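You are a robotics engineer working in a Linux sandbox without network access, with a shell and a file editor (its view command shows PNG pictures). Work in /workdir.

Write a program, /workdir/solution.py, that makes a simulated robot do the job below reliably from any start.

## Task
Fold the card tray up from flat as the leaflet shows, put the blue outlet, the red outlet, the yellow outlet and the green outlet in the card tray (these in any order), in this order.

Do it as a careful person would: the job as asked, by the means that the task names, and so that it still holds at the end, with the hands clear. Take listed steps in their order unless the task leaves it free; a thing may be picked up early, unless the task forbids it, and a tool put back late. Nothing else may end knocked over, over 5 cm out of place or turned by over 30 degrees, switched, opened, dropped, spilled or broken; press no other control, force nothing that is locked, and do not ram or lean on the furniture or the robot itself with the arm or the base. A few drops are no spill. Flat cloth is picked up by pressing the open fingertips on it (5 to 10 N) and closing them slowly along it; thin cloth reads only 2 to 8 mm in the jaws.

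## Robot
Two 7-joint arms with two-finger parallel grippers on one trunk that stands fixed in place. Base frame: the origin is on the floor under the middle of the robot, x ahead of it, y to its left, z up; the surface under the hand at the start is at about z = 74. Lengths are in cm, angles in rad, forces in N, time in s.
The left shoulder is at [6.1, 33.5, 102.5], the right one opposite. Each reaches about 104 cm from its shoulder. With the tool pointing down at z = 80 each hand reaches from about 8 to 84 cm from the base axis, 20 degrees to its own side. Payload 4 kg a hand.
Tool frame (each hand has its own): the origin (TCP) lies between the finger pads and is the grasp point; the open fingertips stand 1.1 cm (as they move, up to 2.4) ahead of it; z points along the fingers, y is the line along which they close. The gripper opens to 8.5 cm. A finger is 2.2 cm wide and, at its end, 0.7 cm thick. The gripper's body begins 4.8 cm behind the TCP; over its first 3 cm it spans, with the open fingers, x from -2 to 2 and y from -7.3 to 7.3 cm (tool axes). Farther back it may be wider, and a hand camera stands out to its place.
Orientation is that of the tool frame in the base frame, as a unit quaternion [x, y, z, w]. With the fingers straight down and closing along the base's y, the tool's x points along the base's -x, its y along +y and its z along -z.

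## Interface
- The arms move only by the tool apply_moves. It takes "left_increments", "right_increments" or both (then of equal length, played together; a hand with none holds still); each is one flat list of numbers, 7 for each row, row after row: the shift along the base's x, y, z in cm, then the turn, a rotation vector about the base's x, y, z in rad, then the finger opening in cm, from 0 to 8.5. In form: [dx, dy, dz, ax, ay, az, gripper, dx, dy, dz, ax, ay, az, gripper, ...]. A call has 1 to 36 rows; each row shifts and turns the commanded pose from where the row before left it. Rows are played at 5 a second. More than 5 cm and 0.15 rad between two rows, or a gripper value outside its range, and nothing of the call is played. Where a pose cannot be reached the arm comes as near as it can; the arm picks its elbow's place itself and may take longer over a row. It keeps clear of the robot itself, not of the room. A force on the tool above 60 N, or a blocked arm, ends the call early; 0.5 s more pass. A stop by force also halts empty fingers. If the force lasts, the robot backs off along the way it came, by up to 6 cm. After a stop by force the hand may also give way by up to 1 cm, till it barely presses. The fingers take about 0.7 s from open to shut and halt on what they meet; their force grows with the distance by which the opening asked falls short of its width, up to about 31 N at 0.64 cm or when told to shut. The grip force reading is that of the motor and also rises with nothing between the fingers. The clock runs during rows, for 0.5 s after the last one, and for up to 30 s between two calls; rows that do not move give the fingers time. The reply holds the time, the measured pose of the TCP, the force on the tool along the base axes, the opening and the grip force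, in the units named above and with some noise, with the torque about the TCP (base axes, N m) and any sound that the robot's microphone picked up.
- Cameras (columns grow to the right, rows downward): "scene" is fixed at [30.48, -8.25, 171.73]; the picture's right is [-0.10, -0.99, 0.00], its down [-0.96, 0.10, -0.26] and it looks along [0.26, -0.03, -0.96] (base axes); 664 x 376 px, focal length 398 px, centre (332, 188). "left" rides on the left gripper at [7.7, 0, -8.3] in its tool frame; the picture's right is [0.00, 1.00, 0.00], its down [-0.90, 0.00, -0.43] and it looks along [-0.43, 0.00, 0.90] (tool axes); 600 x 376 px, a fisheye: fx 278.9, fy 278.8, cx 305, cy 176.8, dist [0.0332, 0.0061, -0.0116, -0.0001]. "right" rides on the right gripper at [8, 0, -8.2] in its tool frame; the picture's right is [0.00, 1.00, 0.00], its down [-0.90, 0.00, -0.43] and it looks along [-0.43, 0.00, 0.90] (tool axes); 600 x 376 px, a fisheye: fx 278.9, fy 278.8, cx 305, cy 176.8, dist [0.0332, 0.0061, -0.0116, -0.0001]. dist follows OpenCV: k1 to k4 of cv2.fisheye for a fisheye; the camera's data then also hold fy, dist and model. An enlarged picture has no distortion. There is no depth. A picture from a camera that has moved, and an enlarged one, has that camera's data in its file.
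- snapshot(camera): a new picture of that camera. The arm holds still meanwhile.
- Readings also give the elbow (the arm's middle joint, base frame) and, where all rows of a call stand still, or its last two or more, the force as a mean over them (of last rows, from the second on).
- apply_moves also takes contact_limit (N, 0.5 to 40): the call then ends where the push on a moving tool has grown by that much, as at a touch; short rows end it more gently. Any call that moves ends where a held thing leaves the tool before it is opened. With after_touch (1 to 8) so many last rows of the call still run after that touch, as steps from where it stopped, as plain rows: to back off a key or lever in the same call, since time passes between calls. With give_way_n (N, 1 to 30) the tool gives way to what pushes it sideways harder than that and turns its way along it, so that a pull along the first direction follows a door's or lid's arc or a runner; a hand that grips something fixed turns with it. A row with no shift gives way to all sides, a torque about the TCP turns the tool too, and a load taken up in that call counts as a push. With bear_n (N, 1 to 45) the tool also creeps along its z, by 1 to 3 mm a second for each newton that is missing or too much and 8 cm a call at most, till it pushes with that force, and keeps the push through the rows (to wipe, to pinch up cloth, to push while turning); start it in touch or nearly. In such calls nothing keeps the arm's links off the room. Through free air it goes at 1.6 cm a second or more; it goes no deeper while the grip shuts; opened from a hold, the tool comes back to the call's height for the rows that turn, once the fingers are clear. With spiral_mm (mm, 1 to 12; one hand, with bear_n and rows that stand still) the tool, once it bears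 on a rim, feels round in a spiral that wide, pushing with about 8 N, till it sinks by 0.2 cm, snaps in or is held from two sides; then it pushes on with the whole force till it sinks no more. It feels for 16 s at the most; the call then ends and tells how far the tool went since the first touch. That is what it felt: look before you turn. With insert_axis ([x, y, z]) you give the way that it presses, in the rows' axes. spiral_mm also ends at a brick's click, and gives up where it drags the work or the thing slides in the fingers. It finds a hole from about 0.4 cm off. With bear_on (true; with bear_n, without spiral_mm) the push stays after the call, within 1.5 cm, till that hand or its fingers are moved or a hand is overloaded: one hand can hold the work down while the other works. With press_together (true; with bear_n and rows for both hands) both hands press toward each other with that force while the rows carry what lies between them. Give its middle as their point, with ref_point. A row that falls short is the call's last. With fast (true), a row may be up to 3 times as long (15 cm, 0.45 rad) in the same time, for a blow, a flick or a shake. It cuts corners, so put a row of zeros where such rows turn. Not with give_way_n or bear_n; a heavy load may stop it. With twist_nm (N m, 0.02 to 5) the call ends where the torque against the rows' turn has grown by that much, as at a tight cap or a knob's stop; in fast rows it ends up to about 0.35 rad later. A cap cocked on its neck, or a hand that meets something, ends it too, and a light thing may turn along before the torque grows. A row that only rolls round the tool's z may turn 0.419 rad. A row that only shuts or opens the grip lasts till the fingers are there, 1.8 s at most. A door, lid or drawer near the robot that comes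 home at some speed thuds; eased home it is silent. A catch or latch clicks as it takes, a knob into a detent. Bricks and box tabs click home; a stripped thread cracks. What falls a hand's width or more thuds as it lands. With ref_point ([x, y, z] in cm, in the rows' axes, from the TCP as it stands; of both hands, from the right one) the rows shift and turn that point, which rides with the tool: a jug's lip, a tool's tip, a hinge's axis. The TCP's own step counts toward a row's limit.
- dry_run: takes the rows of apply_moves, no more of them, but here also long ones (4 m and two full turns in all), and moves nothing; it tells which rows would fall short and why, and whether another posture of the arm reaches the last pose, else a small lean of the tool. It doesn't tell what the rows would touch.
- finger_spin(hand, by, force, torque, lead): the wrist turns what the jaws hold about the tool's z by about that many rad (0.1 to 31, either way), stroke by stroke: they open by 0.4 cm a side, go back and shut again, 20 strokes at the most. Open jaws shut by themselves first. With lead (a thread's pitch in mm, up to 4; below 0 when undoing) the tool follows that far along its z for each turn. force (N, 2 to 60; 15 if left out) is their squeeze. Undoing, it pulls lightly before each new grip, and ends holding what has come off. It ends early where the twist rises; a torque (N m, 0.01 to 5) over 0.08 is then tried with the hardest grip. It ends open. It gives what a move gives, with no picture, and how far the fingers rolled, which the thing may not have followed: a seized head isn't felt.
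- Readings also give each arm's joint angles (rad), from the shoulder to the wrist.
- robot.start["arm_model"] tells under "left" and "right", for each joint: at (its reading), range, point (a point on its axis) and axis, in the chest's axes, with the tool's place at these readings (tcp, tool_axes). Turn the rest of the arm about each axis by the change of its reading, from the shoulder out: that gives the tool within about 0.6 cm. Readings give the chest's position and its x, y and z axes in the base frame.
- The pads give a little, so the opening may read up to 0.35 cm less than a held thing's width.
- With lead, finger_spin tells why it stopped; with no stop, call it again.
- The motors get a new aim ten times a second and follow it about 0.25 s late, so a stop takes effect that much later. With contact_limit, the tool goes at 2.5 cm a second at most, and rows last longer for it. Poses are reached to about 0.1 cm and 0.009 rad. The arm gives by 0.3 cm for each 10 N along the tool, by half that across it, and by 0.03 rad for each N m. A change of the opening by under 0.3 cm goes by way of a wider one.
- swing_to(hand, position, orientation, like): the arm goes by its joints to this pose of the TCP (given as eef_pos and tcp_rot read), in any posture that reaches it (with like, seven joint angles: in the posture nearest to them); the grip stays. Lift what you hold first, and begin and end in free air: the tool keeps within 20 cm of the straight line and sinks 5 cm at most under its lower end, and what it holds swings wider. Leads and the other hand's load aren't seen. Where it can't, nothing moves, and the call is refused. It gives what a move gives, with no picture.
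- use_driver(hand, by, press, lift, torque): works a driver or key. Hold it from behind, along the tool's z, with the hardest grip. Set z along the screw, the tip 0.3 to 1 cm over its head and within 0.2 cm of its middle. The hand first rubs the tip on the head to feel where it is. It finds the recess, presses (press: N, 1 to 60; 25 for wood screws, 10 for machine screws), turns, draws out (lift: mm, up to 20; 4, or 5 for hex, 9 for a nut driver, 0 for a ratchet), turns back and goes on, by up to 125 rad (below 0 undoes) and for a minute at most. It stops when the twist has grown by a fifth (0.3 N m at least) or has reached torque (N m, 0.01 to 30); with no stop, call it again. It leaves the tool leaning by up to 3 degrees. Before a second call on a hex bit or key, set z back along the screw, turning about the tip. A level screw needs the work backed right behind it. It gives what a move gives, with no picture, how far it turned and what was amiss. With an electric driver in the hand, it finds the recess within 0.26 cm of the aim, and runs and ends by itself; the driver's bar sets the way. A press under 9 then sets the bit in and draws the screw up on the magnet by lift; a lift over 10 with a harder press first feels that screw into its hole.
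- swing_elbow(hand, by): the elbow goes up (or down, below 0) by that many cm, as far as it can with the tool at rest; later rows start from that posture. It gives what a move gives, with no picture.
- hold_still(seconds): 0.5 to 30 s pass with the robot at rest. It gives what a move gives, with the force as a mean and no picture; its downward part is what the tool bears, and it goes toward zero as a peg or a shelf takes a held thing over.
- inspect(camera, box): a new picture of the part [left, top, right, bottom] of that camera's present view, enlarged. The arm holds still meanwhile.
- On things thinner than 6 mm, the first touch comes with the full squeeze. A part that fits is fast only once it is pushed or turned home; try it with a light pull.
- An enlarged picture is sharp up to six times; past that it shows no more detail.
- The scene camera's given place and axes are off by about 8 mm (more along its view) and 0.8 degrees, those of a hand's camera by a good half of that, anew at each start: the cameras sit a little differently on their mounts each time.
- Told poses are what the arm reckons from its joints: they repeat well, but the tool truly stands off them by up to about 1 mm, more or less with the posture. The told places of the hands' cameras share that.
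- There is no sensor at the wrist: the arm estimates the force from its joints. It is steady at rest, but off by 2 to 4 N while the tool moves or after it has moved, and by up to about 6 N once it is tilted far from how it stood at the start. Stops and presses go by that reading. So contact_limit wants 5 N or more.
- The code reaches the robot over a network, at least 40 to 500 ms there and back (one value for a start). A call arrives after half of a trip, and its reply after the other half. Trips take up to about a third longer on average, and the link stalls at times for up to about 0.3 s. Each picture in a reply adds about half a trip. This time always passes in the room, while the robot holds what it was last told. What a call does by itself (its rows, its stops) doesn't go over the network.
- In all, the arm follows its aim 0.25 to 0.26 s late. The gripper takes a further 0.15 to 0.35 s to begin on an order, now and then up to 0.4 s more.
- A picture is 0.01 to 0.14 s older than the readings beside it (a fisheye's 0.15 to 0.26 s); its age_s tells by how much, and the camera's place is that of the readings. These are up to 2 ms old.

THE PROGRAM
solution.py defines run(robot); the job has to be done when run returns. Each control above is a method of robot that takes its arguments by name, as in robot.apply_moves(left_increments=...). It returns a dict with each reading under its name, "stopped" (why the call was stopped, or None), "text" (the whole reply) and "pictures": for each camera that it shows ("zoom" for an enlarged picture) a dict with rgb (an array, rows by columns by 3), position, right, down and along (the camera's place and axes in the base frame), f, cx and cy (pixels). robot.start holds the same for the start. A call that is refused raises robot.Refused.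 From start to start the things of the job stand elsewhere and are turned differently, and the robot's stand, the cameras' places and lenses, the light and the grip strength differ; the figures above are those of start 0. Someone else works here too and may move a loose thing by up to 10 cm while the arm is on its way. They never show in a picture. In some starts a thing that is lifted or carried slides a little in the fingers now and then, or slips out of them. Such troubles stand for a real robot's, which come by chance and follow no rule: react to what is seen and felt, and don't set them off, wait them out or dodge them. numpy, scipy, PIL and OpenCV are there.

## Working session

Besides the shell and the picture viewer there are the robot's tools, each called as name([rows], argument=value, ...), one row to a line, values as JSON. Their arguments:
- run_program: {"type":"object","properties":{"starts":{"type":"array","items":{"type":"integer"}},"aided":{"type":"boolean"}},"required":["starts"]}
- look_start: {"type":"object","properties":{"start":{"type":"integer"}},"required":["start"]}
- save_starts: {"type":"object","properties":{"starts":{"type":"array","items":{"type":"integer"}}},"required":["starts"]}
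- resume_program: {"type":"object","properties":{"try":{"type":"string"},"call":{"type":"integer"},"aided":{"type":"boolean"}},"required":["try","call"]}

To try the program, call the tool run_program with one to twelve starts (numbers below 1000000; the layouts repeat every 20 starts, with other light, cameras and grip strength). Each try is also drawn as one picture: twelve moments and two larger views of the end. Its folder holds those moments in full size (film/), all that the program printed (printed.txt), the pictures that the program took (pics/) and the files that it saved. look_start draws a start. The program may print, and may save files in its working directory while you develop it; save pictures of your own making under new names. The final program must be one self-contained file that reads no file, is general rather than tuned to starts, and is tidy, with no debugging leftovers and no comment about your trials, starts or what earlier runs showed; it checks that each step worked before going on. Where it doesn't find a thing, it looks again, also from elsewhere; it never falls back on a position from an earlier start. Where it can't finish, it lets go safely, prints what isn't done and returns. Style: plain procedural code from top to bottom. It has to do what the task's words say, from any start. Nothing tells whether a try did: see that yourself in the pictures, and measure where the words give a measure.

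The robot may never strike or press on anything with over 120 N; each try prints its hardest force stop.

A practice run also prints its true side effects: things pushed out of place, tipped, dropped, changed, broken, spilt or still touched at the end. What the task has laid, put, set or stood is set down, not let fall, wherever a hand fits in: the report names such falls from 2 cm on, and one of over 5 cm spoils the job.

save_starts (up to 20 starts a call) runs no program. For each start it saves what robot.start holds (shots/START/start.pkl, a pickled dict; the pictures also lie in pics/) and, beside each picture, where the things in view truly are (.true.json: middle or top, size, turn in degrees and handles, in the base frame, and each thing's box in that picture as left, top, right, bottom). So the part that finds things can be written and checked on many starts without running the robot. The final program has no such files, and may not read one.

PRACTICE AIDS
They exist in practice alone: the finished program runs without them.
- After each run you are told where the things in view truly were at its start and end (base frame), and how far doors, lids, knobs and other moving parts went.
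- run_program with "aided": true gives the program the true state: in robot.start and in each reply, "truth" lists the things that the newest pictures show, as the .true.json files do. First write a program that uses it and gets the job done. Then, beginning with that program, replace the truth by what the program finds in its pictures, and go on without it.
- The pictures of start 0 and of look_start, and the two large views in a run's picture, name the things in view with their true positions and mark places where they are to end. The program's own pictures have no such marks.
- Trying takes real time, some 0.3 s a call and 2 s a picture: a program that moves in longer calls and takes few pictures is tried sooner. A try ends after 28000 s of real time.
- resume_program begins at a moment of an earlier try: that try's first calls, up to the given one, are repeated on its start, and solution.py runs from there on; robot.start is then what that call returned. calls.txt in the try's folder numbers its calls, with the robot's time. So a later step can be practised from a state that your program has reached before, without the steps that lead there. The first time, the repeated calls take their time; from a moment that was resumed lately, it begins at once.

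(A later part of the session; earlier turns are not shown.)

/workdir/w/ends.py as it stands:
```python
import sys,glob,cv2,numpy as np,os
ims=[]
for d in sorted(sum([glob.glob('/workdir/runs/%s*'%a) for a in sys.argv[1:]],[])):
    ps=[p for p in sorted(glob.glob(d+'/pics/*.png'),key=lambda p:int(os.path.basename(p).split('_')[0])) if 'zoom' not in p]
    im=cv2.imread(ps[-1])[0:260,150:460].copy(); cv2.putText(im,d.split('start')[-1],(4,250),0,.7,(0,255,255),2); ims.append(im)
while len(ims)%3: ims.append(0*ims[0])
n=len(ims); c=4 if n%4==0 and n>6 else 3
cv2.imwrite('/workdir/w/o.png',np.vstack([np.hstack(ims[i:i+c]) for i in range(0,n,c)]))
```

View /workdir/w/o.png

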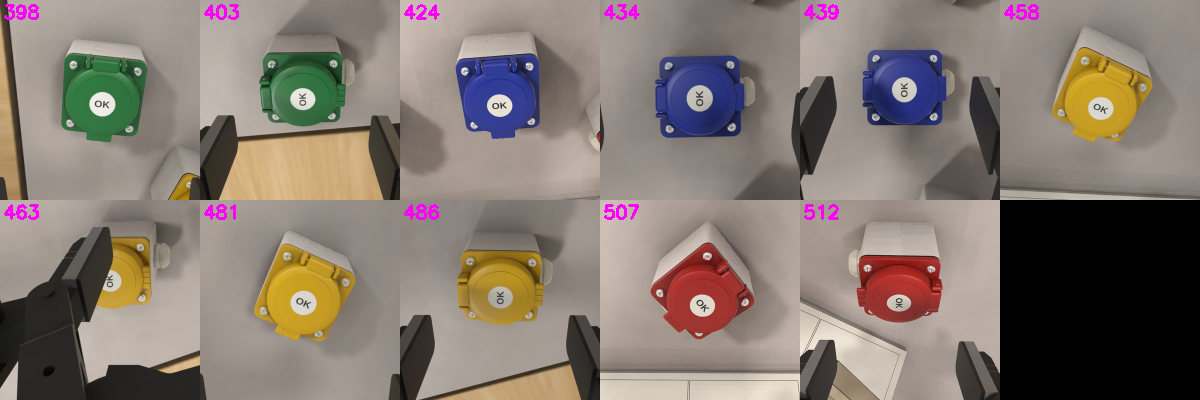

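run_program(starts=[150,151,152,153,154,155,156,157,158,159])

```text
start 150: the program ran to its end; ended at 1040 s after 449 calls; force stops 0; side effects: none; picture: runs/070_start150/film.png
truly, at the start (base frame, cm): card tray middle [40.4, -5.9, 74.1], turned -74.0 degrees; blue outlet middle [53.4, 12.8, 76.9], turned 110.0 degrees; card tray inside top [40.8, -5.8, 74.3], turned -74.0 degrees; red outlet middle [64.8, 10.4, 76.9], turned 110.0 degrees; yellow outlet middle [61.5, 0.1, 76.9], turned 161.0 degrees; green outlet middle [62.0, -17.1, 76.9], turned -88.0 degrees; card tray right wall top middle [45.4, -23.2, 74.1], turned to 0.0 degrees (shut 90.0, open 0.0); card tray right outer wall middle [44.4, -19.6, 74.1], turned to 0.0 degrees (shut 90.0, open 0.0); card tray right inner wall middle [46.4, -26.7, 74.1], turned to 0.0 degrees (shut 90.0, open 0.0); card tray right back ear middle [53.7, -16.1, 74.1], turned to 0.0 degrees (shut 90.0, open 0.0); card tray right front ear middle [34.6, -21.6, 74.1], turned to 0.0 degrees (shut 90.0, open 0.0); card tray left inner wall middle [34.5, 15.0, 74.1], turned to 0.0 degrees (shut 90.0, open 0.0); card tray back wall middle [50.1, -3.1, 74.1], turned to 0.0 degrees (shut 90.0, open 0.0); card tray left wall top middle [35.5, 11.4, 74.1], turned to 0.0 degrees (shut 90.0, open 0.0); card tray left back ear middle [46.3, 9.8, 74.1], turned to 0.0 degrees (shut 90.0, open 0.0); card tray left outer wall middle [36.5, 7.8, 74.1], turned to 0.0 degrees (shut 90.0, open 0.0)
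truly, at the end (base frame, cm): card tray middle [36.6, 0.3, 74.1], turned -85.0 degrees; blue outlet middle [33.4, 5.2, 77.2], turned -176.0 degrees; card tray inside top [37.0, 0.3, 74.3], turned -85.0 degrees; red outlet middle [39.5, 5.5, 77.2], turned -175.0 degrees; yellow outlet middle [33.9, -3.6, 77.2], turned -174.0 degrees; green outlet middle [40.0, -3.0, 77.2], turned -175.0 degrees; lamp barrel middle [50.4, -63.5, 75.6], turned -90.0 degrees; frosted lens middle [50.4, -72.5, 75.2], turned -90.0 degrees; heat sink middle [62.4, -70.5, 75.2], turned -90.0 degrees; glare ring middle [50.4, -81.5, 74.9], turned -90.0 degrees
truly, parts that move: card tray right wall top turns from 90 (shut) to 0 (open) degrees: 0 at the start, 0 to 97.7 on the way, 89.2 at the end; card tray right outer wall turns from 90 (shut) to 0 (open) degrees: 0 at the start, 0 to 90.4 on the way, 89.6 at the end; card tray right inner wall turns from 90 (shut) to 0 (open) degrees: 0 at the start, 0 to 109.6 on the way, 90.2 at the end; card tray right back ear turns from 90 (shut) to 0 (open) degrees: 0 at the start, -27.9 to 146.3 on the way, 89.6 at the end; card tray right front ear turns from 90 (shut) to 0 (open) degrees: 0 at the start, -29.4 to 144.4 on the way, 89.6 at the end; card tray left inner wall turns from 90 (shut) to 0 (open) degrees: 0 at the start, 0 to 108.7 on the way, 90.3 at the end; card tray back wall turns from 90 (shut) to 0 (open) degrees: 0 at the start, 0 to 147 on the way, 86.2 at the end; card tray left wall top turns from 90 (shut) to 0 (open) degrees: 0 at the start, 0 to 97.5 on the way, 89.1 at the end
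All done.

start 151: the program ran to its end; ended at 935 s after 410 calls; force stops 0; side effects: none; picture: runs/070_start151/film.png
truly, at the start (base frame, cm): card tray middle [41.6, -3.9, 74.1], turned -56.0 degrees; blue outlet middle [62.4, 29.6, 76.9], turned 56.0 degrees; card tray inside top [41.9, -3.7, 74.3], turned -56.0 degrees; red outlet middle [61.0, 13.8, 76.9], turned -105.0 degrees; yellow outlet middle [63.9, 4.6, 76.9], turned -131.0 degrees; green outlet middle [66.2, -14.4, 76.9], turned -5.0 degrees; card tray left back ear middle [42.1, 12.8, 74.1], turned to 0.0 degrees (shut 90.0, open 0.0); card tray right front ear middle [41.0, -20.7, 74.1], turned to 0.0 degrees (shut 90.0, open 0.0); card tray right outer wall middle [49.7, -15.7, 74.1], turned to 0.0 degrees (shut 90.0, open 0.0); card tray right wall top middle [51.8, -18.8, 74.1], turned to 0.0 degrees (shut 90.0, open 0.0); card tray front wall middle [33.3, -9.6, 74.1], turned to 0.0 degrees (shut 90.0, open 0.0); card tray right inner wall middle [53.9, -21.8, 74.1], turned to 0.0 degrees (shut 90.0, open 0.0); card tray right back ear middle [57.4, -9.5, 74.1], turned to 0.0 degrees (shut 90.0, open 0.0); card tray back wall middle [49.9, 1.8, 74.1], turned to 0.0 degrees (shut 90.0, open 0.0); card tray left outer wall middle [33.5, 7.8, 74.1], turned to 0.0 degrees (shut 90.0, open 0.0); card tray left wall top middle [31.4, 10.9, 74.1], turned to 0.0 degrees (shut 90.0, open 0.0)
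truly, at the end (base frame, cm): card tray middle [42.9, 3.2, 74.1], turned -75.0 degrees; blue outlet middle [41.3, -2.4, 77.2], turned 15.0 degrees; card tray inside top [43.2, 3.3, 74.3], turned -75.0 degrees; red outlet middle [38.6, 7.1, 77.2], turned -165.0 degrees; yellow outlet middle [46.8, 0.5, 77.2], turned -164.0 degrees; green outlet middle [44.9, 7.6, 77.2], turned 15.0 degrees; lamp barrel middle [50.4, -53.5, 75.6], turned -90.0 degrees; frosted lens middle [50.4, -62.5, 75.2], turned -90.0 degrees; glare ring middle [50.4, -71.5, 74.9], turned -90.0 degrees; heat sink middle [62.4, -60.5, 75.2], turned -90.0 degrees; diode board middle [60.4, -71.0, 74.9], turned -90.0 degrees
truly, parts that move: card tray left back ear turns from 90 (shut) to 0 (open) degrees: 0 at the start, -30.4 to 144.4 on the way, 89.6 at the end; card tray right front ear turns from 90 (shut) to 0 (open) degrees: 0 at the start, -36.5 to 146 on the way, 89.6 at the end; card tray right outer wall turns from 90 (shut) to 0 (open) degrees: 0 at the start, 0 to 90.4 on the way, 89.6 at the end; card tray right wall top turns from 90 (shut) to 0 (open) degrees: 0 at the start, -0.1 to 98.1 on the way, 87.1 at the end; card tray front wall turns from 90 (shut) to 0 (open) degrees: 0 at the start, 0 to 149.2 on the way, 86.6 at the end; card tray right inner wall turns from 90 (shut) to 0 (open) degrees: 0 at the start, 0 to 108.7 on the way, 92.3 at the end; card tray right back ear turns from 90 (shut) to 0 (open) degrees: 0 at the start, -30.4 to 143.5 on the way, 89.6 at the end; card tray back wall turns from 90 (shut) to 0 (open) degrees: 0 at the start, 0 to 147.7 on the way, 85.9 at the end
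All done.

start 152: the program ran to its end; ended at 1013 s after 413 calls; force stops 0; side effects: none; picture: runs/070_start152/film.png
truly, at the start (base frame, cm): card tray middle [48.4, -11.9, 74.1], turned -88.0 degrees; blue outlet middle [63.0, 23.7, 76.9], turned -113.0 degrees; card tray inside top [48.8, -11.8, 74.3], turned -88.0 degrees; red outlet middle [68.5, 0.3, 76.9], turned -55.0 degrees; yellow outlet middle [69.7, -9.4, 76.9], turned -162.0 degrees; green outlet middle [67.2, -19.1, 76.9], turned -67.0 degrees; card tray left inner wall middle [47.8, 9.8, 74.1], turned to 0.0 degrees (shut 90.0, open 0.0); card tray left wall top middle [47.9, 6.1, 74.1], turned to 0.0 degrees (shut 90.0, open 0.0); card tray right outer wall middle [48.9, -26.1, 74.1], turned to 0.0 degrees (shut 90.0, open 0.0); card tray left outer wall middle [48.0, 2.4, 74.1], turned to 0.0 degrees (shut 90.0, open 0.0); card tray right wall top middle [49.0, -29.8, 74.1], turned to 0.0 degrees (shut 90.0, open 0.0); card tray left front ear middle [38.1, 1.3, 74.1], turned to 0.0 degrees (shut 90.0, open 0.0); card tray right back ear middle [58.8, -25.1, 74.1], turned to 0.0 degrees (shut 90.0, open 0.0); card tray right inner wall middle [49.1, -33.5, 74.1], turned to 0.0 degrees (shut 90.0, open 0.0); card tray right front ear middle [38.9, -25.6, 74.1], turned to 0.0 degrees (shut 90.0, open 0.0); card tray left back ear middle [57.9, 1.9, 74.1], turned to 0.0 degrees (shut 90.0, open 0.0)
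truly, at the end (base frame, cm): card tray middle [47.3, -5.6, 74.1], turned -84.0 degrees; blue outlet middle [43.6, -1.0, 77.2], turned -174.0 degrees; card tray inside top [47.7, -5.5, 74.3], turned -84.0 degrees; red outlet middle [50.1, -1.4, 77.2], turned 6.0 degrees; yellow outlet middle [50.7, -8.8, 77.2], turned -174.0 degrees; green outlet middle [44.6, -10.7, 77.2], turned 6.0 degrees; lamp barrel middle [55.4, -58.5, 75.6], turned -90.0 degrees; frosted lens middle [55.4, -67.5, 75.2], turned -90.0 degrees; glare ring middle [55.4, -76.5, 74.9], turned -90.0 degrees; heat sink middle [67.4, -65.5, 75.2], turned -90.0 degrees; card tray right wall top middle [48.3, -16.1, 81.0], turned to 87.3 degrees (shut 90.0, open 0.0); card tray right front ear middle [44.4, -16.4, 77.6], turned to 89.6 degrees (shut 90.0, open 0.0)
truly, parts that move: card tray left inner wall turns from 90 (shut) to 0 (open) degrees: 0 at the start, -0.1 to 108.3 on the way, 92.8 at the end; card tray left wall top turns from 90 (shut) to 0 (open) degrees: 0 at the start, -0.1 to 97 on the way, 86.6 at the end; card tray right outer wall turns from 90 (shut) to 0 (open) degrees: 0 at the start, 0 to 90.4 on the way, 89.6 at the end; card tray left outer wall turns from 90 (shut) to 0 (open) degrees: 0 at the start, 0 to 90.4 on the way, 89.6 at the end; card tray right wall top turns from 90 (shut) to 0 (open) degrees: 0 at the start, 0 to 96.1 on the way, 87.3 at the end; card tray left front ear turns from 90 (shut) to 0 (open) degrees: 0 at the start, -27.9 to 143.8 on the way, 89.6 at the end; card tray right back ear turns from 90 (shut) to 0 (open) degrees: 0 at the start, -27.9 to 144.1 on the way, 89.6 at the end; card tray right inner wall turns from 90 (shut) to 0 (open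) degrees: 0 at the start, 0 to 109.5 on the way, 92.1 at the end
All done.

start 153: the program ran to its end; ended at 1063 s after 461 calls; force stops 0; side effects: none; picture: runs/070_start153/film.png
truly, at the start (base frame, cm): card tray middle [37.9, -0.8, 74.1], turned -96.0 degrees; blue outlet middle [65.1, 19.7, 76.9], turned -180.0 degrees; card tray inside top [38.3, -0.8, 74.3], turned -96.0 degrees; red outlet middle [59.6, 5.4, 76.9], turned 179.0 degrees; yellow outlet middle [64.3, -6.6, 76.9], turned 89.0 degrees; green outlet middle [63.0, -20.1, 76.9], turned -9.0 degrees; card tray left back ear middle [49.1, 11.6, 74.1], turned to 0.0 degrees (shut 90.0, open 0.0); card tray left inner wall middle [40.0, 20.7, 74.1], turned to 0.0 degrees (shut 90.0, open 0.0); card tray left wall top middle [39.7, 17.1, 74.1], turned to 0.0 degrees (shut 90.0, open 0.0); card tray left outer wall middle [39.3, 13.4, 74.1], turned to 0.0 degrees (shut 90.0, open 0.0); card tray back wall middle [47.9, -1.8, 74.1], turned to 0.0 degrees (shut 90.0, open 0.0); card tray right back ear middle [46.4, -15.2, 74.1], turned to 0.0 degrees (shut 90.0, open 0.0); card tray right wall top middle [36.1, -18.7, 74.1], turned to 0.0 degrees (shut 90.0, open 0.0); card tray right outer wall middle [36.4, -15.0, 74.1], turned to 0.0 degrees (shut 90.0, open 0.0); card tray right inner wall middle [35.7, -22.4, 74.1], turned to 0.0 degrees (shut 90.0, open 0.0); card tray left front ear middle [29.3, 13.6, 74.1], turned to 0.0 degrees (shut 90.0, open 0.0)
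truly, at the end (base frame, cm): card tray middle [42.2, 4.9, 74.1], turned -90.0 degrees; blue outlet middle [45.2, 9.9, 77.2], turned -180.0 degrees; card tray inside top [42.6, 4.9, 74.3], turned -90.0 degrees; red outlet middle [38.9, 1.3, 77.2], turned -179.0 degrees; yellow outlet middle [45.3, 0.0, 77.2], turned 1.0 degrees; green outlet middle [39.1, 8.7, 77.2], turned 1.0 degrees; lamp barrel middle [50.4, -63.5, 75.6], turned -90.0 degrees; frosted lens middle [50.4, -72.5, 75.2], turned -90.0 degrees; heat sink middle [62.4, -70.5, 75.2], turned -90.0 degrees; glare ring middle [50.4, -81.5, 74.9], turned -90.0 degrees; card tray left wall top middle [42.1, 15.5, 81.0], turned to 88.5 degrees (shut 90.0, open 0.0)
truly, parts that move: card tray left back ear turns from 90 (shut) to 0 (open) degrees: 0 at the start, -28.3 to 144.5 on the way, 89.6 at the end; card tray left inner wall turns from 90 (shut) to 0 (open) degrees: 0 at the start, -0.1 to 109.4 on the way, 90.9 at the end; card tray left wall top turns from 90 (shut) to 0 (open) degrees: 0 at the start, -0.1 to 97.8 on the way, 88.5 at the end; card tray left outer wall turns from 90 (shut) to 0 (open) degrees: 0 at the start, 0 to 90.4 on the way, 89.6 at the end; card tray back wall turns from 90 (shut) to 0 (open) degrees: 0 at the start, 0 to 147.3 on the way, 85.9 at the end; card tray right back ear turns from 90 (shut) to 0 (open) degrees: 0 at the start, -28.3 to 144.5 on the way, 89.6 at the end; card tray right wall top turns from 90 (shut) to 0 (open) degrees: 0 at the start, 0 to 97.7 on the way, 87.4 at the end; card tray right outer wall turns from 90 (shut) to 0 (open) degrees: 0 at the start, 0 to 90.4 on the way, 89.6 at the end
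Trying again, since the long wall stands at only 0 degrees
All done.

start 154: the program ran to its end; ended at 1021 s after 439 calls; force stops 0; side effects: none; picture: runs/070_start154/film.png
truly, at the start (base frame, cm): card tray middle [45.9, -6.1, 74.1], turned -118.0 degrees; blue outlet middle [66.9, 6.1, 76.9], turned -128.0 degrees; card tray inside top [46.2, -6.3, 74.3], turned -118.0 degrees; red outlet middle [66.2, -4.5, 76.9], turned -4.0 degrees; yellow outlet middle [65.4, -19.7, 76.9], turned -53.0 degrees; green outlet middle [66.6, -32.6, 76.9], turned 88.0 degrees; card tray left wall top middle [54.4, 9.7, 74.1], turned to 0.0 degrees (shut 90.0, open 0.0); card tray left inner wall middle [56.2, 12.9, 74.1], turned to 0.0 degrees (shut 90.0, open 0.0); card tray left outer wall middle [52.6, 6.4, 74.1], turned to 0.0 degrees (shut 90.0, open 0.0); card tray left front ear middle [43.6, 10.5, 74.1], turned to 0.0 degrees (shut 90.0, open 0.0); card tray right back ear middle [48.1, -22.7, 74.1], turned to 0.0 degrees (shut 90.0, open 0.0); card tray left back ear middle [61.0, 1.0, 74.1], turned to 0.0 degrees (shut 90.0, open 0.0); card tray right wall top middle [37.3, -21.9, 74.1], turned to 0.0 degrees (shut 90.0, open 0.0); card tray right inner wall middle [35.5, -25.2, 74.1], turned to 0.0 degrees (shut 90.0, open 0.0); card tray right outer wall middle [39.1, -18.6, 74.1], turned to 0.0 degrees (shut 90.0, open 0.0); card tray back wall middle [54.7, -10.9, 74.1], turned to 0.0 degrees (shut 90.0, open 0.0)
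truly, at the end (base frame, cm): card tray middle [39.1, 0.1, 74.1], turned -89.0 degrees; blue outlet middle [42.2, 4.9, 77.2], turned -179.0 degrees; card tray inside top [39.5, 0.1, 74.3], turned -89.0 degrees; red outlet middle [36.1, 3.6, 77.2], turned 1.0 degrees; yellow outlet middle [36.1, -4.8, 77.2], turned 1.0 degrees; green outlet middle [42.2, -3.5, 77.2], turned -179.0 degrees; lamp barrel middle [55.4, -63.5, 75.6], turned -90.0 degrees; frosted lens middle [55.4, -72.5, 75.2], turned -90.0 degrees; glare ring middle [55.4, -81.5, 74.9], turned -90.0 degrees
truly, parts that move: card tray left wall top turns from 90 (shut) to 0 (open) degrees: 0 at the start, -0.1 to 98 on the way, 88.8 at the end; card tray left inner wall turns from 90 (shut) to 0 (open) degrees: 0 at the start, 0 to 109.5 on the way, 90.6 at the end; card tray left outer wall turns from 90 (shut) to 0 (open) degrees: 0 at the start, 0 to 90.4 on the way, 89.6 at the end; card tray left front ear turns from 90 (shut) to 0 (open) degrees: 0 at the start, -39 to 146.7 on the way, 89.6 at the end; card tray right back ear turns from 90 (shut) to 0 (open) degrees: 0 at the start, -28 to 145 on the way, 89.6 at the end; card tray left back ear turns from 90 (shut) to 0 (open) degrees: 0 at the start, -28 to 144.1 on the way, 89.6 at the end; card tray right wall top turns from 90 (shut) to 0 (open) degrees: 0 at the start, 0 to 98.1 on the way, 88.5 at the end; card tray right inner wall turns from 90 (shut) to 0 (open) degrees: 0 at the start, 0 to 109.3 on the way, 90.9 at the end
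Trying again, since the outlet slipped out of the fingers
All done.

start 155: the program ran to its end; ended at 951 s after 422 calls; force stops 0; side effects: none; picture: runs/070_start155/film.png
truly, at the start (base frame, cm): card tray middle [43.3, -3.5, 74.1], turned -87.0 degrees; blue outlet middle [61.4, 17.6, 76.9], turned -97.0 degrees; card tray inside top [43.7, -3.4, 74.3], turned -87.0 degrees; red outlet middle [61.9, 7.7, 76.9], turned -34.0 degrees; yellow outlet middle [64.8, -8.6, 76.9], turned -47.0 degrees; green outlet middle [59.5, -21.5, 76.9], turned -66.0 degrees; card tray right wall top middle [44.3, -21.4, 74.1], turned to 0.0 degrees (shut 90.0, open 0.0); card tray right inner wall middle [44.5, -25.1, 74.1], turned to 0.0 degrees (shut 90.0, open 0.0); card tray right back ear middle [53.9, -16.4, 74.1], turned to 0.0 degrees (shut 90.0, open 0.0); card tray right outer wall middle [44.1, -17.7, 74.1], turned to 0.0 degrees (shut 90.0, open 0.0); card tray left back ear middle [52.5, 10.6, 74.1], turned to 0.0 degrees (shut 90.0, open 0.0); card tray left wall top middle [42.3, 14.5, 74.1], turned to 0.0 degrees (shut 90.0, open 0.0); card tray left inner wall middle [42.1, 18.2, 74.1], turned to 0.0 degrees (shut 90.0, open 0.0); card tray left outer wall middle [42.5, 10.8, 74.1], turned to 0.0 degrees (shut 90.0, open 0.0); card tray right front ear middle [34.1, -17.5, 74.1], turned to 0.0 degrees (shut 90.0, open 0.0); card tray back wall middle [53.3, -2.9, 74.1], turned to 0.0 degrees (shut 90.0, open 0.0)
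truly, at the end (base frame, cm): card tray middle [43.1, 2.6, 74.1], turned -91.0 degrees; blue outlet middle [40.1, 7.5, 77.2], turned -180.0 degrees; card tray inside top [43.5, 2.6, 74.3], turned -91.0 degrees; red outlet middle [46.2, 6.3, 77.2], turned -1.0 degrees; yellow outlet middle [46.1, -2.4, 77.2], turned -1.0 degrees; green outlet middle [40.1, -2.3, 77.2], turned -1.0 degrees; lamp barrel middle [50.4, -53.5, 75.6], turned -90.0 degrees; frosted lens middle [50.4, -62.5, 75.2], turned -90.0 degrees; glare ring middle [50.4, -71.5, 74.9], turned -90.0 degrees; heat sink middle [62.4, -60.5, 75.2], turned -90.0 degrees
truly, parts that move: card tray right wall top turns from 90 (shut) to 0 (open) degrees: 0 at the start, 0 to 98 on the way, 87.4 at the end; card tray right inner wall turns from 90 (shut) to 0 (open) degrees: 0 at the start, 0 to 108.9 on the way, 92 at the end; card tray right back ear turns from 90 (shut) to 0 (open) degrees: 0 at the start, -27.9 to 145.3 on the way, 89.6 at the end; card tray right outer wall turns from 90 (shut) to 0 (open) degrees: 0 at the start, 0 to 90.4 on the way, 89.6 at the end; card tray left back ear turns from 90 (shut) to 0 (open) degrees: 0 at the start, -27.9 to 146.2 on the way, 89.6 at the end; card tray left wall top turns from 90 (shut) to 0 (open) degrees: 0 at the start, -0.1 to 97.6 on the way, 87.7 at the end; card tray left inner wall turns from 90 (shut) to 0 (open) degrees: 0 at the start, -0.1 to 109.5 on the way, 91.7 at the end; card tray left outer wall turns from 90 (shut) to 0 (open) degrees: 0 at the start, 0 to 90.4 on the way, 89.6 at the end
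All done.

start 156: the program ran to its end; ended at 943 s after 408 calls; force stops 0; side effects: none; picture: runs/070_start156/film.png
truly, at the start (base frame, cm): card tray middle [42.7, -9.7, 74.1], turned -117.0 degrees; blue outlet middle [66.6, 24.1, 76.9], turned -57.0 degrees; card tray inside top [43.1, -9.9, 74.3], turned -117.0 degrees; red outlet middle [65.8, -3.7, 76.9], turned 23.0 degrees; yellow outlet middle [67.3, 10.4, 76.9], turned -95.0 degrees; green outlet middle [65.2, -13.7, 76.9], turned 118.0 degrees; card tray right back ear middle [45.4, -26.2, 74.1], turned to 0.0 degrees (shut 90.0, open 0.0); card tray back wall middle [51.7, -14.3, 74.1], turned to 0.0 degrees (shut 90.0, open 0.0); card tray left inner wall middle [52.6, 9.6, 74.1], turned to 0.0 degrees (shut 90.0, open 0.0); card tray right outer wall middle [36.2, -22.4, 74.1], turned to 0.0 degrees (shut 90.0, open 0.0); card tray left wall top middle [50.9, 6.3, 74.1], turned to 0.0 degrees (shut 90.0, open 0.0); card tray right wall top middle [34.5, -25.7, 74.1], turned to 0.0 degrees (shut 90.0, open 0.0); card tray right inner wall middle [32.8, -29.0, 74.1], turned to 0.0 degrees (shut 90.0, open 0.0); card tray left outer wall middle [49.2, 3.0, 74.1], turned to 0.0 degrees (shut 90.0, open 0.0); card tray left front ear middle [40.1, 6.8, 74.1], turned to 0.0 degrees (shut 90.0, open 0.0); lamp barrel middle [55.4, -58.5, 75.6], turned -90.0 degrees
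truly, at the end (base frame, cm): card tray middle [43.9, -1.9, 74.1], turned -105.0 degrees; blue outlet middle [47.8, 0.8, 77.2], turned -16.0 degrees; card tray inside top [44.3, -2.1, 74.3], turned -105.0 degrees; red outlet middle [42.0, 2.4, 77.2], turned -15.0 degrees; yellow outlet middle [45.7, -7.5, 77.2], turned -16.0 degrees; green outlet middle [40.0, -4.7, 77.2], turned 165.0 degrees; lamp barrel middle [55.4, -58.5, 75.6], turned -90.0 degrees; frosted lens middle [55.4, -67.5, 75.2], turned -90.0 degrees; glare ring middle [55.4, -76.5, 74.9], turned -90.0 degrees; heat sink middle [67.4, -65.5, 75.2], turned -90.0 degrees
truly, parts that move: card tray right back ear turns from 90 (shut) to 0 (open) degrees: 0 at the start, -27.9 to 144.4 on the way, 89.6 at the end; card tray back wall turns from 90 (shut) to 0 (open) degrees: 0 at the start, 0 to 147.2 on the way, 85.9 at the end; card tray left inner wall turns from 90 (shut) to 0 (open) degrees: 0 at the start, -0.1 to 108.3 on the way, 92.1 at the end; card tray right outer wall turns from 90 (shut) to 0 (open) degrees: 0 at the start, 0 to 90.4 on the way, 89.6 at the end; card tray left wall top turns from 90 (shut) to 0 (open) degrees: 0 at the start, -0.1 to 93.8 on the way, 87.2 at the end; card tray right wall top turns from 90 (shut) to 0 (open) degrees: 0 at the start, 0 to 96.9 on the way, 87.6 at the end; card tray right inner wall turns from 90 (shut) to 0 (open) degrees: 0 at the start, 0 to 110.4 on the way, 91.8 at the end; card tray left outer wall turns from 90 (shut) to 0 (open) degrees: 0 at the start, 0 to 90.4 on the way, 89.6 at the end
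All done.

start 157: the program ran to its end; ended at 1136 s after 427 calls; force stops 0; side effects: none; picture: runs/070_start157/film.png
truly, at the start (base frame, cm): card tray middle [42.8, 3.5, 74.1], turned -69.0 degrees; blue outlet middle [60.0, 18.4, 76.9], turned -35.0 degrees; card tray inside top [43.2, 3.6, 74.3], turned -69.0 degrees; red outlet middle [61.9, 6.3, 76.9], turned -148.0 degrees; yellow outlet middle [64.3, -8.4, 76.9], turned -113.0 degrees; green outlet middle [64.4, -19.6, 76.9], turned 107.0 degrees; card tray left back ear middle [47.4, 19.6, 74.1], turned to 0.0 degrees (shut 90.0, open 0.0); card tray back wall middle [52.3, 7.0, 74.1], turned to 0.0 degrees (shut 90.0, open 0.0); card tray right inner wall middle [50.4, -16.8, 74.1], turned to 0.0 degrees (shut 90.0, open 0.0); card tray left outer wall middle [37.8, 16.8, 74.1], turned to 0.0 degrees (shut 90.0, open 0.0); card tray right wall top middle [49.2, -13.4, 74.1], turned to 0.0 degrees (shut 90.0, open 0.0); card tray left wall top middle [36.5, 20.3, 74.1], turned to 0.0 degrees (shut 90.0, open 0.0); card tray right outer wall middle [47.8, -9.9, 74.1], turned to 0.0 degrees (shut 90.0, open 0.0); card tray left inner wall middle [35.2, 23.8, 74.1], turned to 0.0 degrees (shut 90.0, open 0.0); card tray right front ear middle [38.3, -12.6, 74.1], turned to 0.0 degrees (shut 90.0, open 0.0); card tray right back ear middle [56.9, -5.7, 74.1], turned to 0.0 degrees (shut 90.0, open 0.0)
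truly, at the end (base frame, cm): card tray middle [41.1, 10.0, 74.1], turned -90.0 degrees; blue outlet middle [38.0, 13.7, 77.2], turned 0.0 degrees; card tray inside top [41.5, 10.0, 74.3], turned -90.0 degrees; red outlet middle [38.0, 6.3, 77.2], turned 179.0 degrees; yellow outlet middle [44.2, 14.9, 77.2], turned -179.0 degrees; green outlet middle [44.2, 6.3, 77.2], turned -180.0 degrees; lamp barrel middle [50.4, -53.5, 75.6], turned -90.0 degrees; frosted lens middle [50.4, -62.5, 75.2], turned -90.0 degrees; glare ring middle [50.4, -71.5, 74.9], turned -90.0 degrees; heat sink middle [62.4, -60.5, 75.2], turned -90.0 degrees; card tray left wall top middle [41.1, 20.5, 81.0], turned to 88.9 degrees (shut 90.0, open 0.0); card tray left outer wall middle [41.1, 20.8, 77.6], turned to 89.6 degrees (shut 90.0, open 0.0); card tray left front ear middle [37.2, 20.5, 77.6], turned to 89.6 degrees (shut 90.0, open 0.0); card tray left inner wall middle [41.1, 20.1, 77.6], turned to 90.5 degrees (shut 90.0, open 0.0); diode board middle [60.4, -71.0, 74.9], turned -90.0 degrees; card tray left back ear middle [45.0, 20.5, 77.6], turned to 89.6 degrees (shut 90.0, open 0.0)
truly, parts that move: card tray left back ear turns from 90 (shut) to 0 (open) degrees: 0 at the start, -32 to 143.3 on the way, 89.6 at the end; card tray back wall turns from 90 (shut) to 0 (open) degrees: 0 at the start, 0 to 148.1 on the way, 86 at the end; card tray right inner wall turns from 90 (shut) to 0 (open) degrees: 0 at the start, 0 to 109.4 on the way, 92.7 at the end; card tray left outer wall turns from 90 (shut) to 0 (open) degrees: 0 at the start, 0 to 90.4 on the way, 89.6 at the end; card tray right wall top turns from 90 (shut) to 0 (open) degrees: 0 at the start, 0 to 97.6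 on the way, 86.7 at the end; card tray left wall top turns from 90 (shut) to 0 (open) degrees: 0 at the start, -0.1 to 97.6 on the way, 88.9 at the end; card tray right outer wall turns from 90 (shut) to 0 (open) degrees: 0 at the start, 0 to 90.4 on the way, 89.6 at the end; card tray left inner wall turns from 90 (shut) to 0 (open) degrees: 0 at the start, -0.1 to 108.6 on the way, 90.5 at the end
All done.

start 158: the program ran to its end; ended at 1056 s after 459 calls; force stops 0; side effects: none; picture: runs/070_start158/film.png
truly, at the start (base frame, cm): card tray middle [43.1, 20.0, 74.1], turned -95.0 degrees; blue outlet middle [61.5, 11.5, 76.9], turned -46.0 degrees; card tray inside top [43.5, 20.0, 74.3], turned -95.0 degrees; red outlet middle [62.4, 23.1, 76.9], turned 80.0 degrees; yellow outlet middle [60.2, 32.9, 76.9], turned -5.0 degrees; green outlet middle [63.8, -11.6, 76.9], turned 26.0 degrees; card tray left wall top middle [44.8, 37.9, 74.1], turned to 0.0 degrees (shut 90.0, open 0.0); card tray left inner wall middle [45.1, 41.6, 74.1], turned to 0.0 degrees (shut 90.0, open 0.0); card tray left outer wall middle [44.4, 34.2, 74.1], turned to 0.0 degrees (shut 90.0, open 0.0); card tray left back ear middle [54.2, 32.5, 74.1], turned to 0.0 degrees (shut 90.0, open 0.0); card tray right inner wall middle [41.1, -1.6, 74.1], turned to 0.0 degrees (shut 90.0, open 0.0); card tray right wall top middle [41.4, 2.1, 74.1], turned to 0.0 degrees (shut 90.0, open 0.0); card tray right outer wall middle [41.8, 5.8, 74.1], turned to 0.0 degrees (shut 90.0, open 0.0); card tray right front ear middle [32.0, 7.5, 74.1], turned to 0.0 degrees (shut 90.0, open 0.0); card tray left front ear middle [34.5, 34.4, 74.1], turned to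 0.0 degrees (shut 90.0, open 0.0); card tray right back ear middle [51.7, 5.6, 74.1], turned to 0.0 degrees (shut 90.0, open 0.0)
truly, at the end (base frame, cm): card tray middle [41.1, 27.7, 74.1], turned -99.0 degrees; blue outlet middle [43.3, 22.5, 77.2], turned -10.0 degrees; card tray inside top [41.5, 27.7, 74.3], turned -99.0 degrees; red outlet middle [36.9, 23.5, 77.2], turned -9.0 degrees; yellow outlet middle [38.6, 32.0, 77.2], turned -9.0 degrees; green outlet middle [44.7, 30.9, 77.2], turned -9.0 degrees; card tray left wall top middle [42.8, 38.1, 81.0], turned to 88.6 degrees (shut 90.0, open 0.0); card tray left front ear middle [38.9, 38.8, 77.6], turned to 89.6 degrees (shut 90.0, open 0.0); card tray left outer wall middle [42.8, 38.5, 77.6], turned to 89.6 degrees (shut 90.0, open 0.0); card tray left inner wall middle [42.7, 37.8, 77.6], turned to 90.8 degrees (shut 90.0, open 0.0); lamp barrel middle [50.4, -48.5, 75.6], turned -90.0 degrees; card tray left back ear middle [46.6, 37.5, 77.6], turned to 89.6 degrees (shut 90.0, open 0.0); frosted lens middle [50.4, -57.5, 75.2], turned -90.0 degrees; glare ring middle [50.4, -66.5, 74.9], turned -90.0 degrees; card tray front wall middle [34.3, 28.9, 77.6], turned to 85.9 degrees (shut 90.0, open 0.0); card tray back wall middle [47.9, 26.6, 77.6], turned to 86.0 degrees (shut 90.0, open 0.0)
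truly, parts that move: card tray left wall top turns from 90 (shut) to 0 (open) degrees: 0 at the start, 0 to 98.1 on the way, 88.6 at the end; card tray left inner wall turns from 90 (shut) to 0 (open) degrees: 0 at the start, 0 to 109.9 on the way, 90.8 at the end; card tray left outer wall turns from 90 (shut) to 0 (open) degrees: 0 at the start, 0 to 90.4 on the way, 89.6 at the end; card tray left back ear turns from 90 (shut) to 0 (open) degrees: 0 at the start, -45.4 to 143.8 on the way, 89.6 at the end; card tray right inner wall turns from 90 (shut) to 0 (open) degrees: 0 at the start, 0 to 109.8 on the way, 94.2 at the end; card tray right wall top turns from 90 (shut) to 0 (open) degrees: 0 at the start, 0 to 98.2 on the way, 85.2 at the end; card tray right outer wall turns from 90 (shut) to 0 (open) degrees: 0 at the start, 0 to 90.4 on the way, 89.6 at the end; card tray right front ear turns from 90 (shut) to 0 (open) degrees: 0 at the start, -27.3 to 145.5 on the way, 89.6 at the end
Trying again, since the green outlet needs a new grip
All done.

start 159: the program ran to its end; ended at 971 s after 418 calls; force stops 0; side effects: none; picture: runs/070_start159/film.png
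truly, at the start (base frame, cm): card tray middle [36.8, 7.4, 74.1], turned -66.0 degrees; blue outlet middle [62.3, 17.2, 76.9], turned 44.0 degrees; card tray inside top [37.2, 7.5, 74.3], turned -66.0 degrees; red outlet middle [64.7, 31.6, 76.9], turned -84.0 degrees; yellow outlet middle [65.3, -2.1, 76.9], turned 97.0 degrees; green outlet middle [68.2, -11.2, 76.9], turned 4.0 degrees; card tray right back ear middle [51.3, -1.0, 74.1], turned to 0.0 degrees (shut 90.0, open 0.0); card tray right inner wall middle [45.5, -12.5, 74.1], turned to 0.0 degrees (shut 90.0, open 0.0); card tray right wall top middle [44.1, -9.1, 74.1], turned to 0.0 degrees (shut 90.0, open 0.0); card tray right outer wall middle [42.6, -5.7, 74.1], turned to 0.0 degrees (shut 90.0, open 0.0); card tray left back ear middle [40.5, 23.7, 74.1], turned to 0.0 degrees (shut 90.0, open 0.0); card tray right front ear middle [33.2, -9.0, 74.1], turned to 0.0 degrees (shut 90.0, open 0.0); card tray back wall middle [46.1, 11.4, 74.1], turned to 0.0 degrees (shut 90.0, open 0.0); card tray left wall top middle [29.6, 23.9, 74.1], turned to 0.0 degrees (shut 90.0, open 0.0); card tray left inner wall middle [28.2, 27.2, 74.1], turned to 0.0 degrees (shut 90.0, open 0.0); card tray left outer wall middle [31.1, 20.4, 74.1], turned to 0.0 degrees (shut 90.0, open 0.0)
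truly, at the end (base frame, cm): card tray middle [45.8, 14.2, 74.1], turned -89.0 degrees; blue outlet middle [42.7, 17.9, 77.2], turned 1.0 degrees; card tray inside top [46.2, 14.2, 74.3], turned -89.0 degrees; red outlet middle [49.1, 17.9, 77.2], turned 1.0 degrees; yellow outlet middle [42.9, 10.3, 77.2], turned -179.0 degrees; green outlet middle [48.9, 9.5, 77.2], turned 1.0 degrees; lamp barrel middle [50.4, -48.5, 75.6], turned -90.0 degrees; frosted lens middle [50.4, -57.5, 75.2], turned -90.0 degrees; glare ring middle [50.4, -66.5, 74.9], turned -90.0 degrees; card tray left wall top middle [45.7, 24.7, 81.0], turned to 88.0 degrees (shut 90.0, open 0.0); heat sink middle [62.4, -55.5, 75.2], turned -90.0 degrees; card tray left outer wall middle [45.7, 25.0, 77.6], turned to 89.6 degrees (shut 90.0, open 0.0); card tray left inner wall middle [45.7, 24.3, 77.6], turned to 91.4 degrees (shut 90.0, open 0.0); diode board middle [60.4, -66.0, 74.9], turned -90.0 degrees; card tray left back ear middle [49.5, 24.7, 77.6], turned to 89.6 degrees (shut 90.0, open 0.0); downlight bezel middle [55.4, -80.0, 77.3], turned -90.0 degrees
truly, parts that move: card tray right back ear turns from 90 (shut) to 0 (open) degrees: 0 at the start, -30.2 to 145.3 on the way, 89.6 at the end; card tray right inner wall turns from 90 (shut) to 0 (open) degrees: 0 at the start, 0 to 108.8 on the way, 93.1 at the end; card tray right wall top turns from 90 (shut) to 0 (open) degrees: 0 at the start, 0 to 96.7 on the way, 86.2 at the end; card tray right outer wall turns from 90 (shut) to 0 (open) degrees: 0 at the start, 0 to 90.4 on the way, 89.6 at the end; card tray left back ear turns from 90 (shut) to 0 (open) degrees: 0 at the start, -30.2 to 147.1 on the way, 89.6 at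 the end; card tray right front ear turns from 90 (shut) to 0 (open) degrees: 0 at the start, -40.6 to 144.4 on the way, 89.6 at the end; card tray back wall turns from 90 (shut) to 0 (open) degrees: 0 at the start, 0 to 147.7 on the way, 86 at the end; card tray left wall top turns from 90 (shut) to 0 (open) degrees: 0 at the start, -0.1 to 97.6 on the way, 88 at the end
All done.
```

```bash
cd /workdir; python3 w/ends.py 070; cmp solution.py w/final_v3.py && echo same
```

```text
same
```

View /workdir/w/o.png

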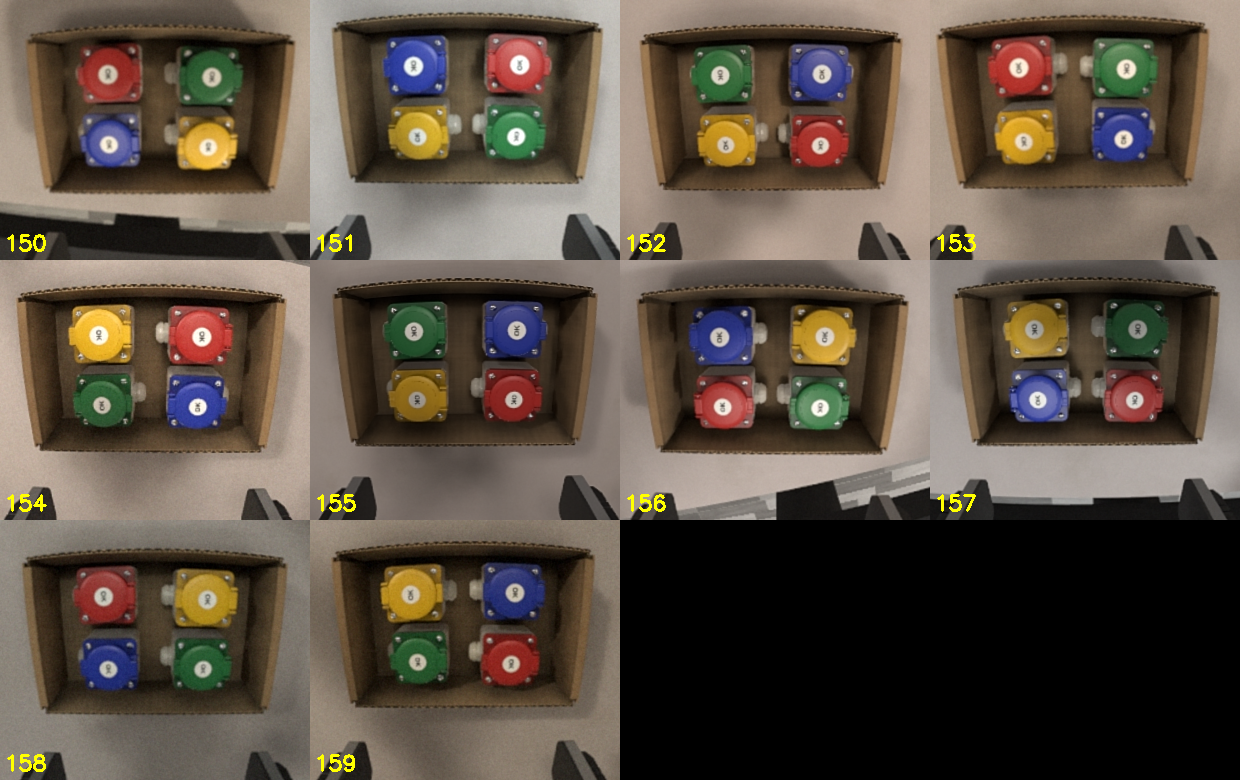

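```bash
cd /workdir && cmp solution.py w/final_v3.py && echo same && python3 -m py_compile solution.py && wc -l solution.py && grep -nE "open\(|pickle|truth|imwrite|np\.save|np\.load" solution.py | head
```

```text
same
1353 solution.py
```

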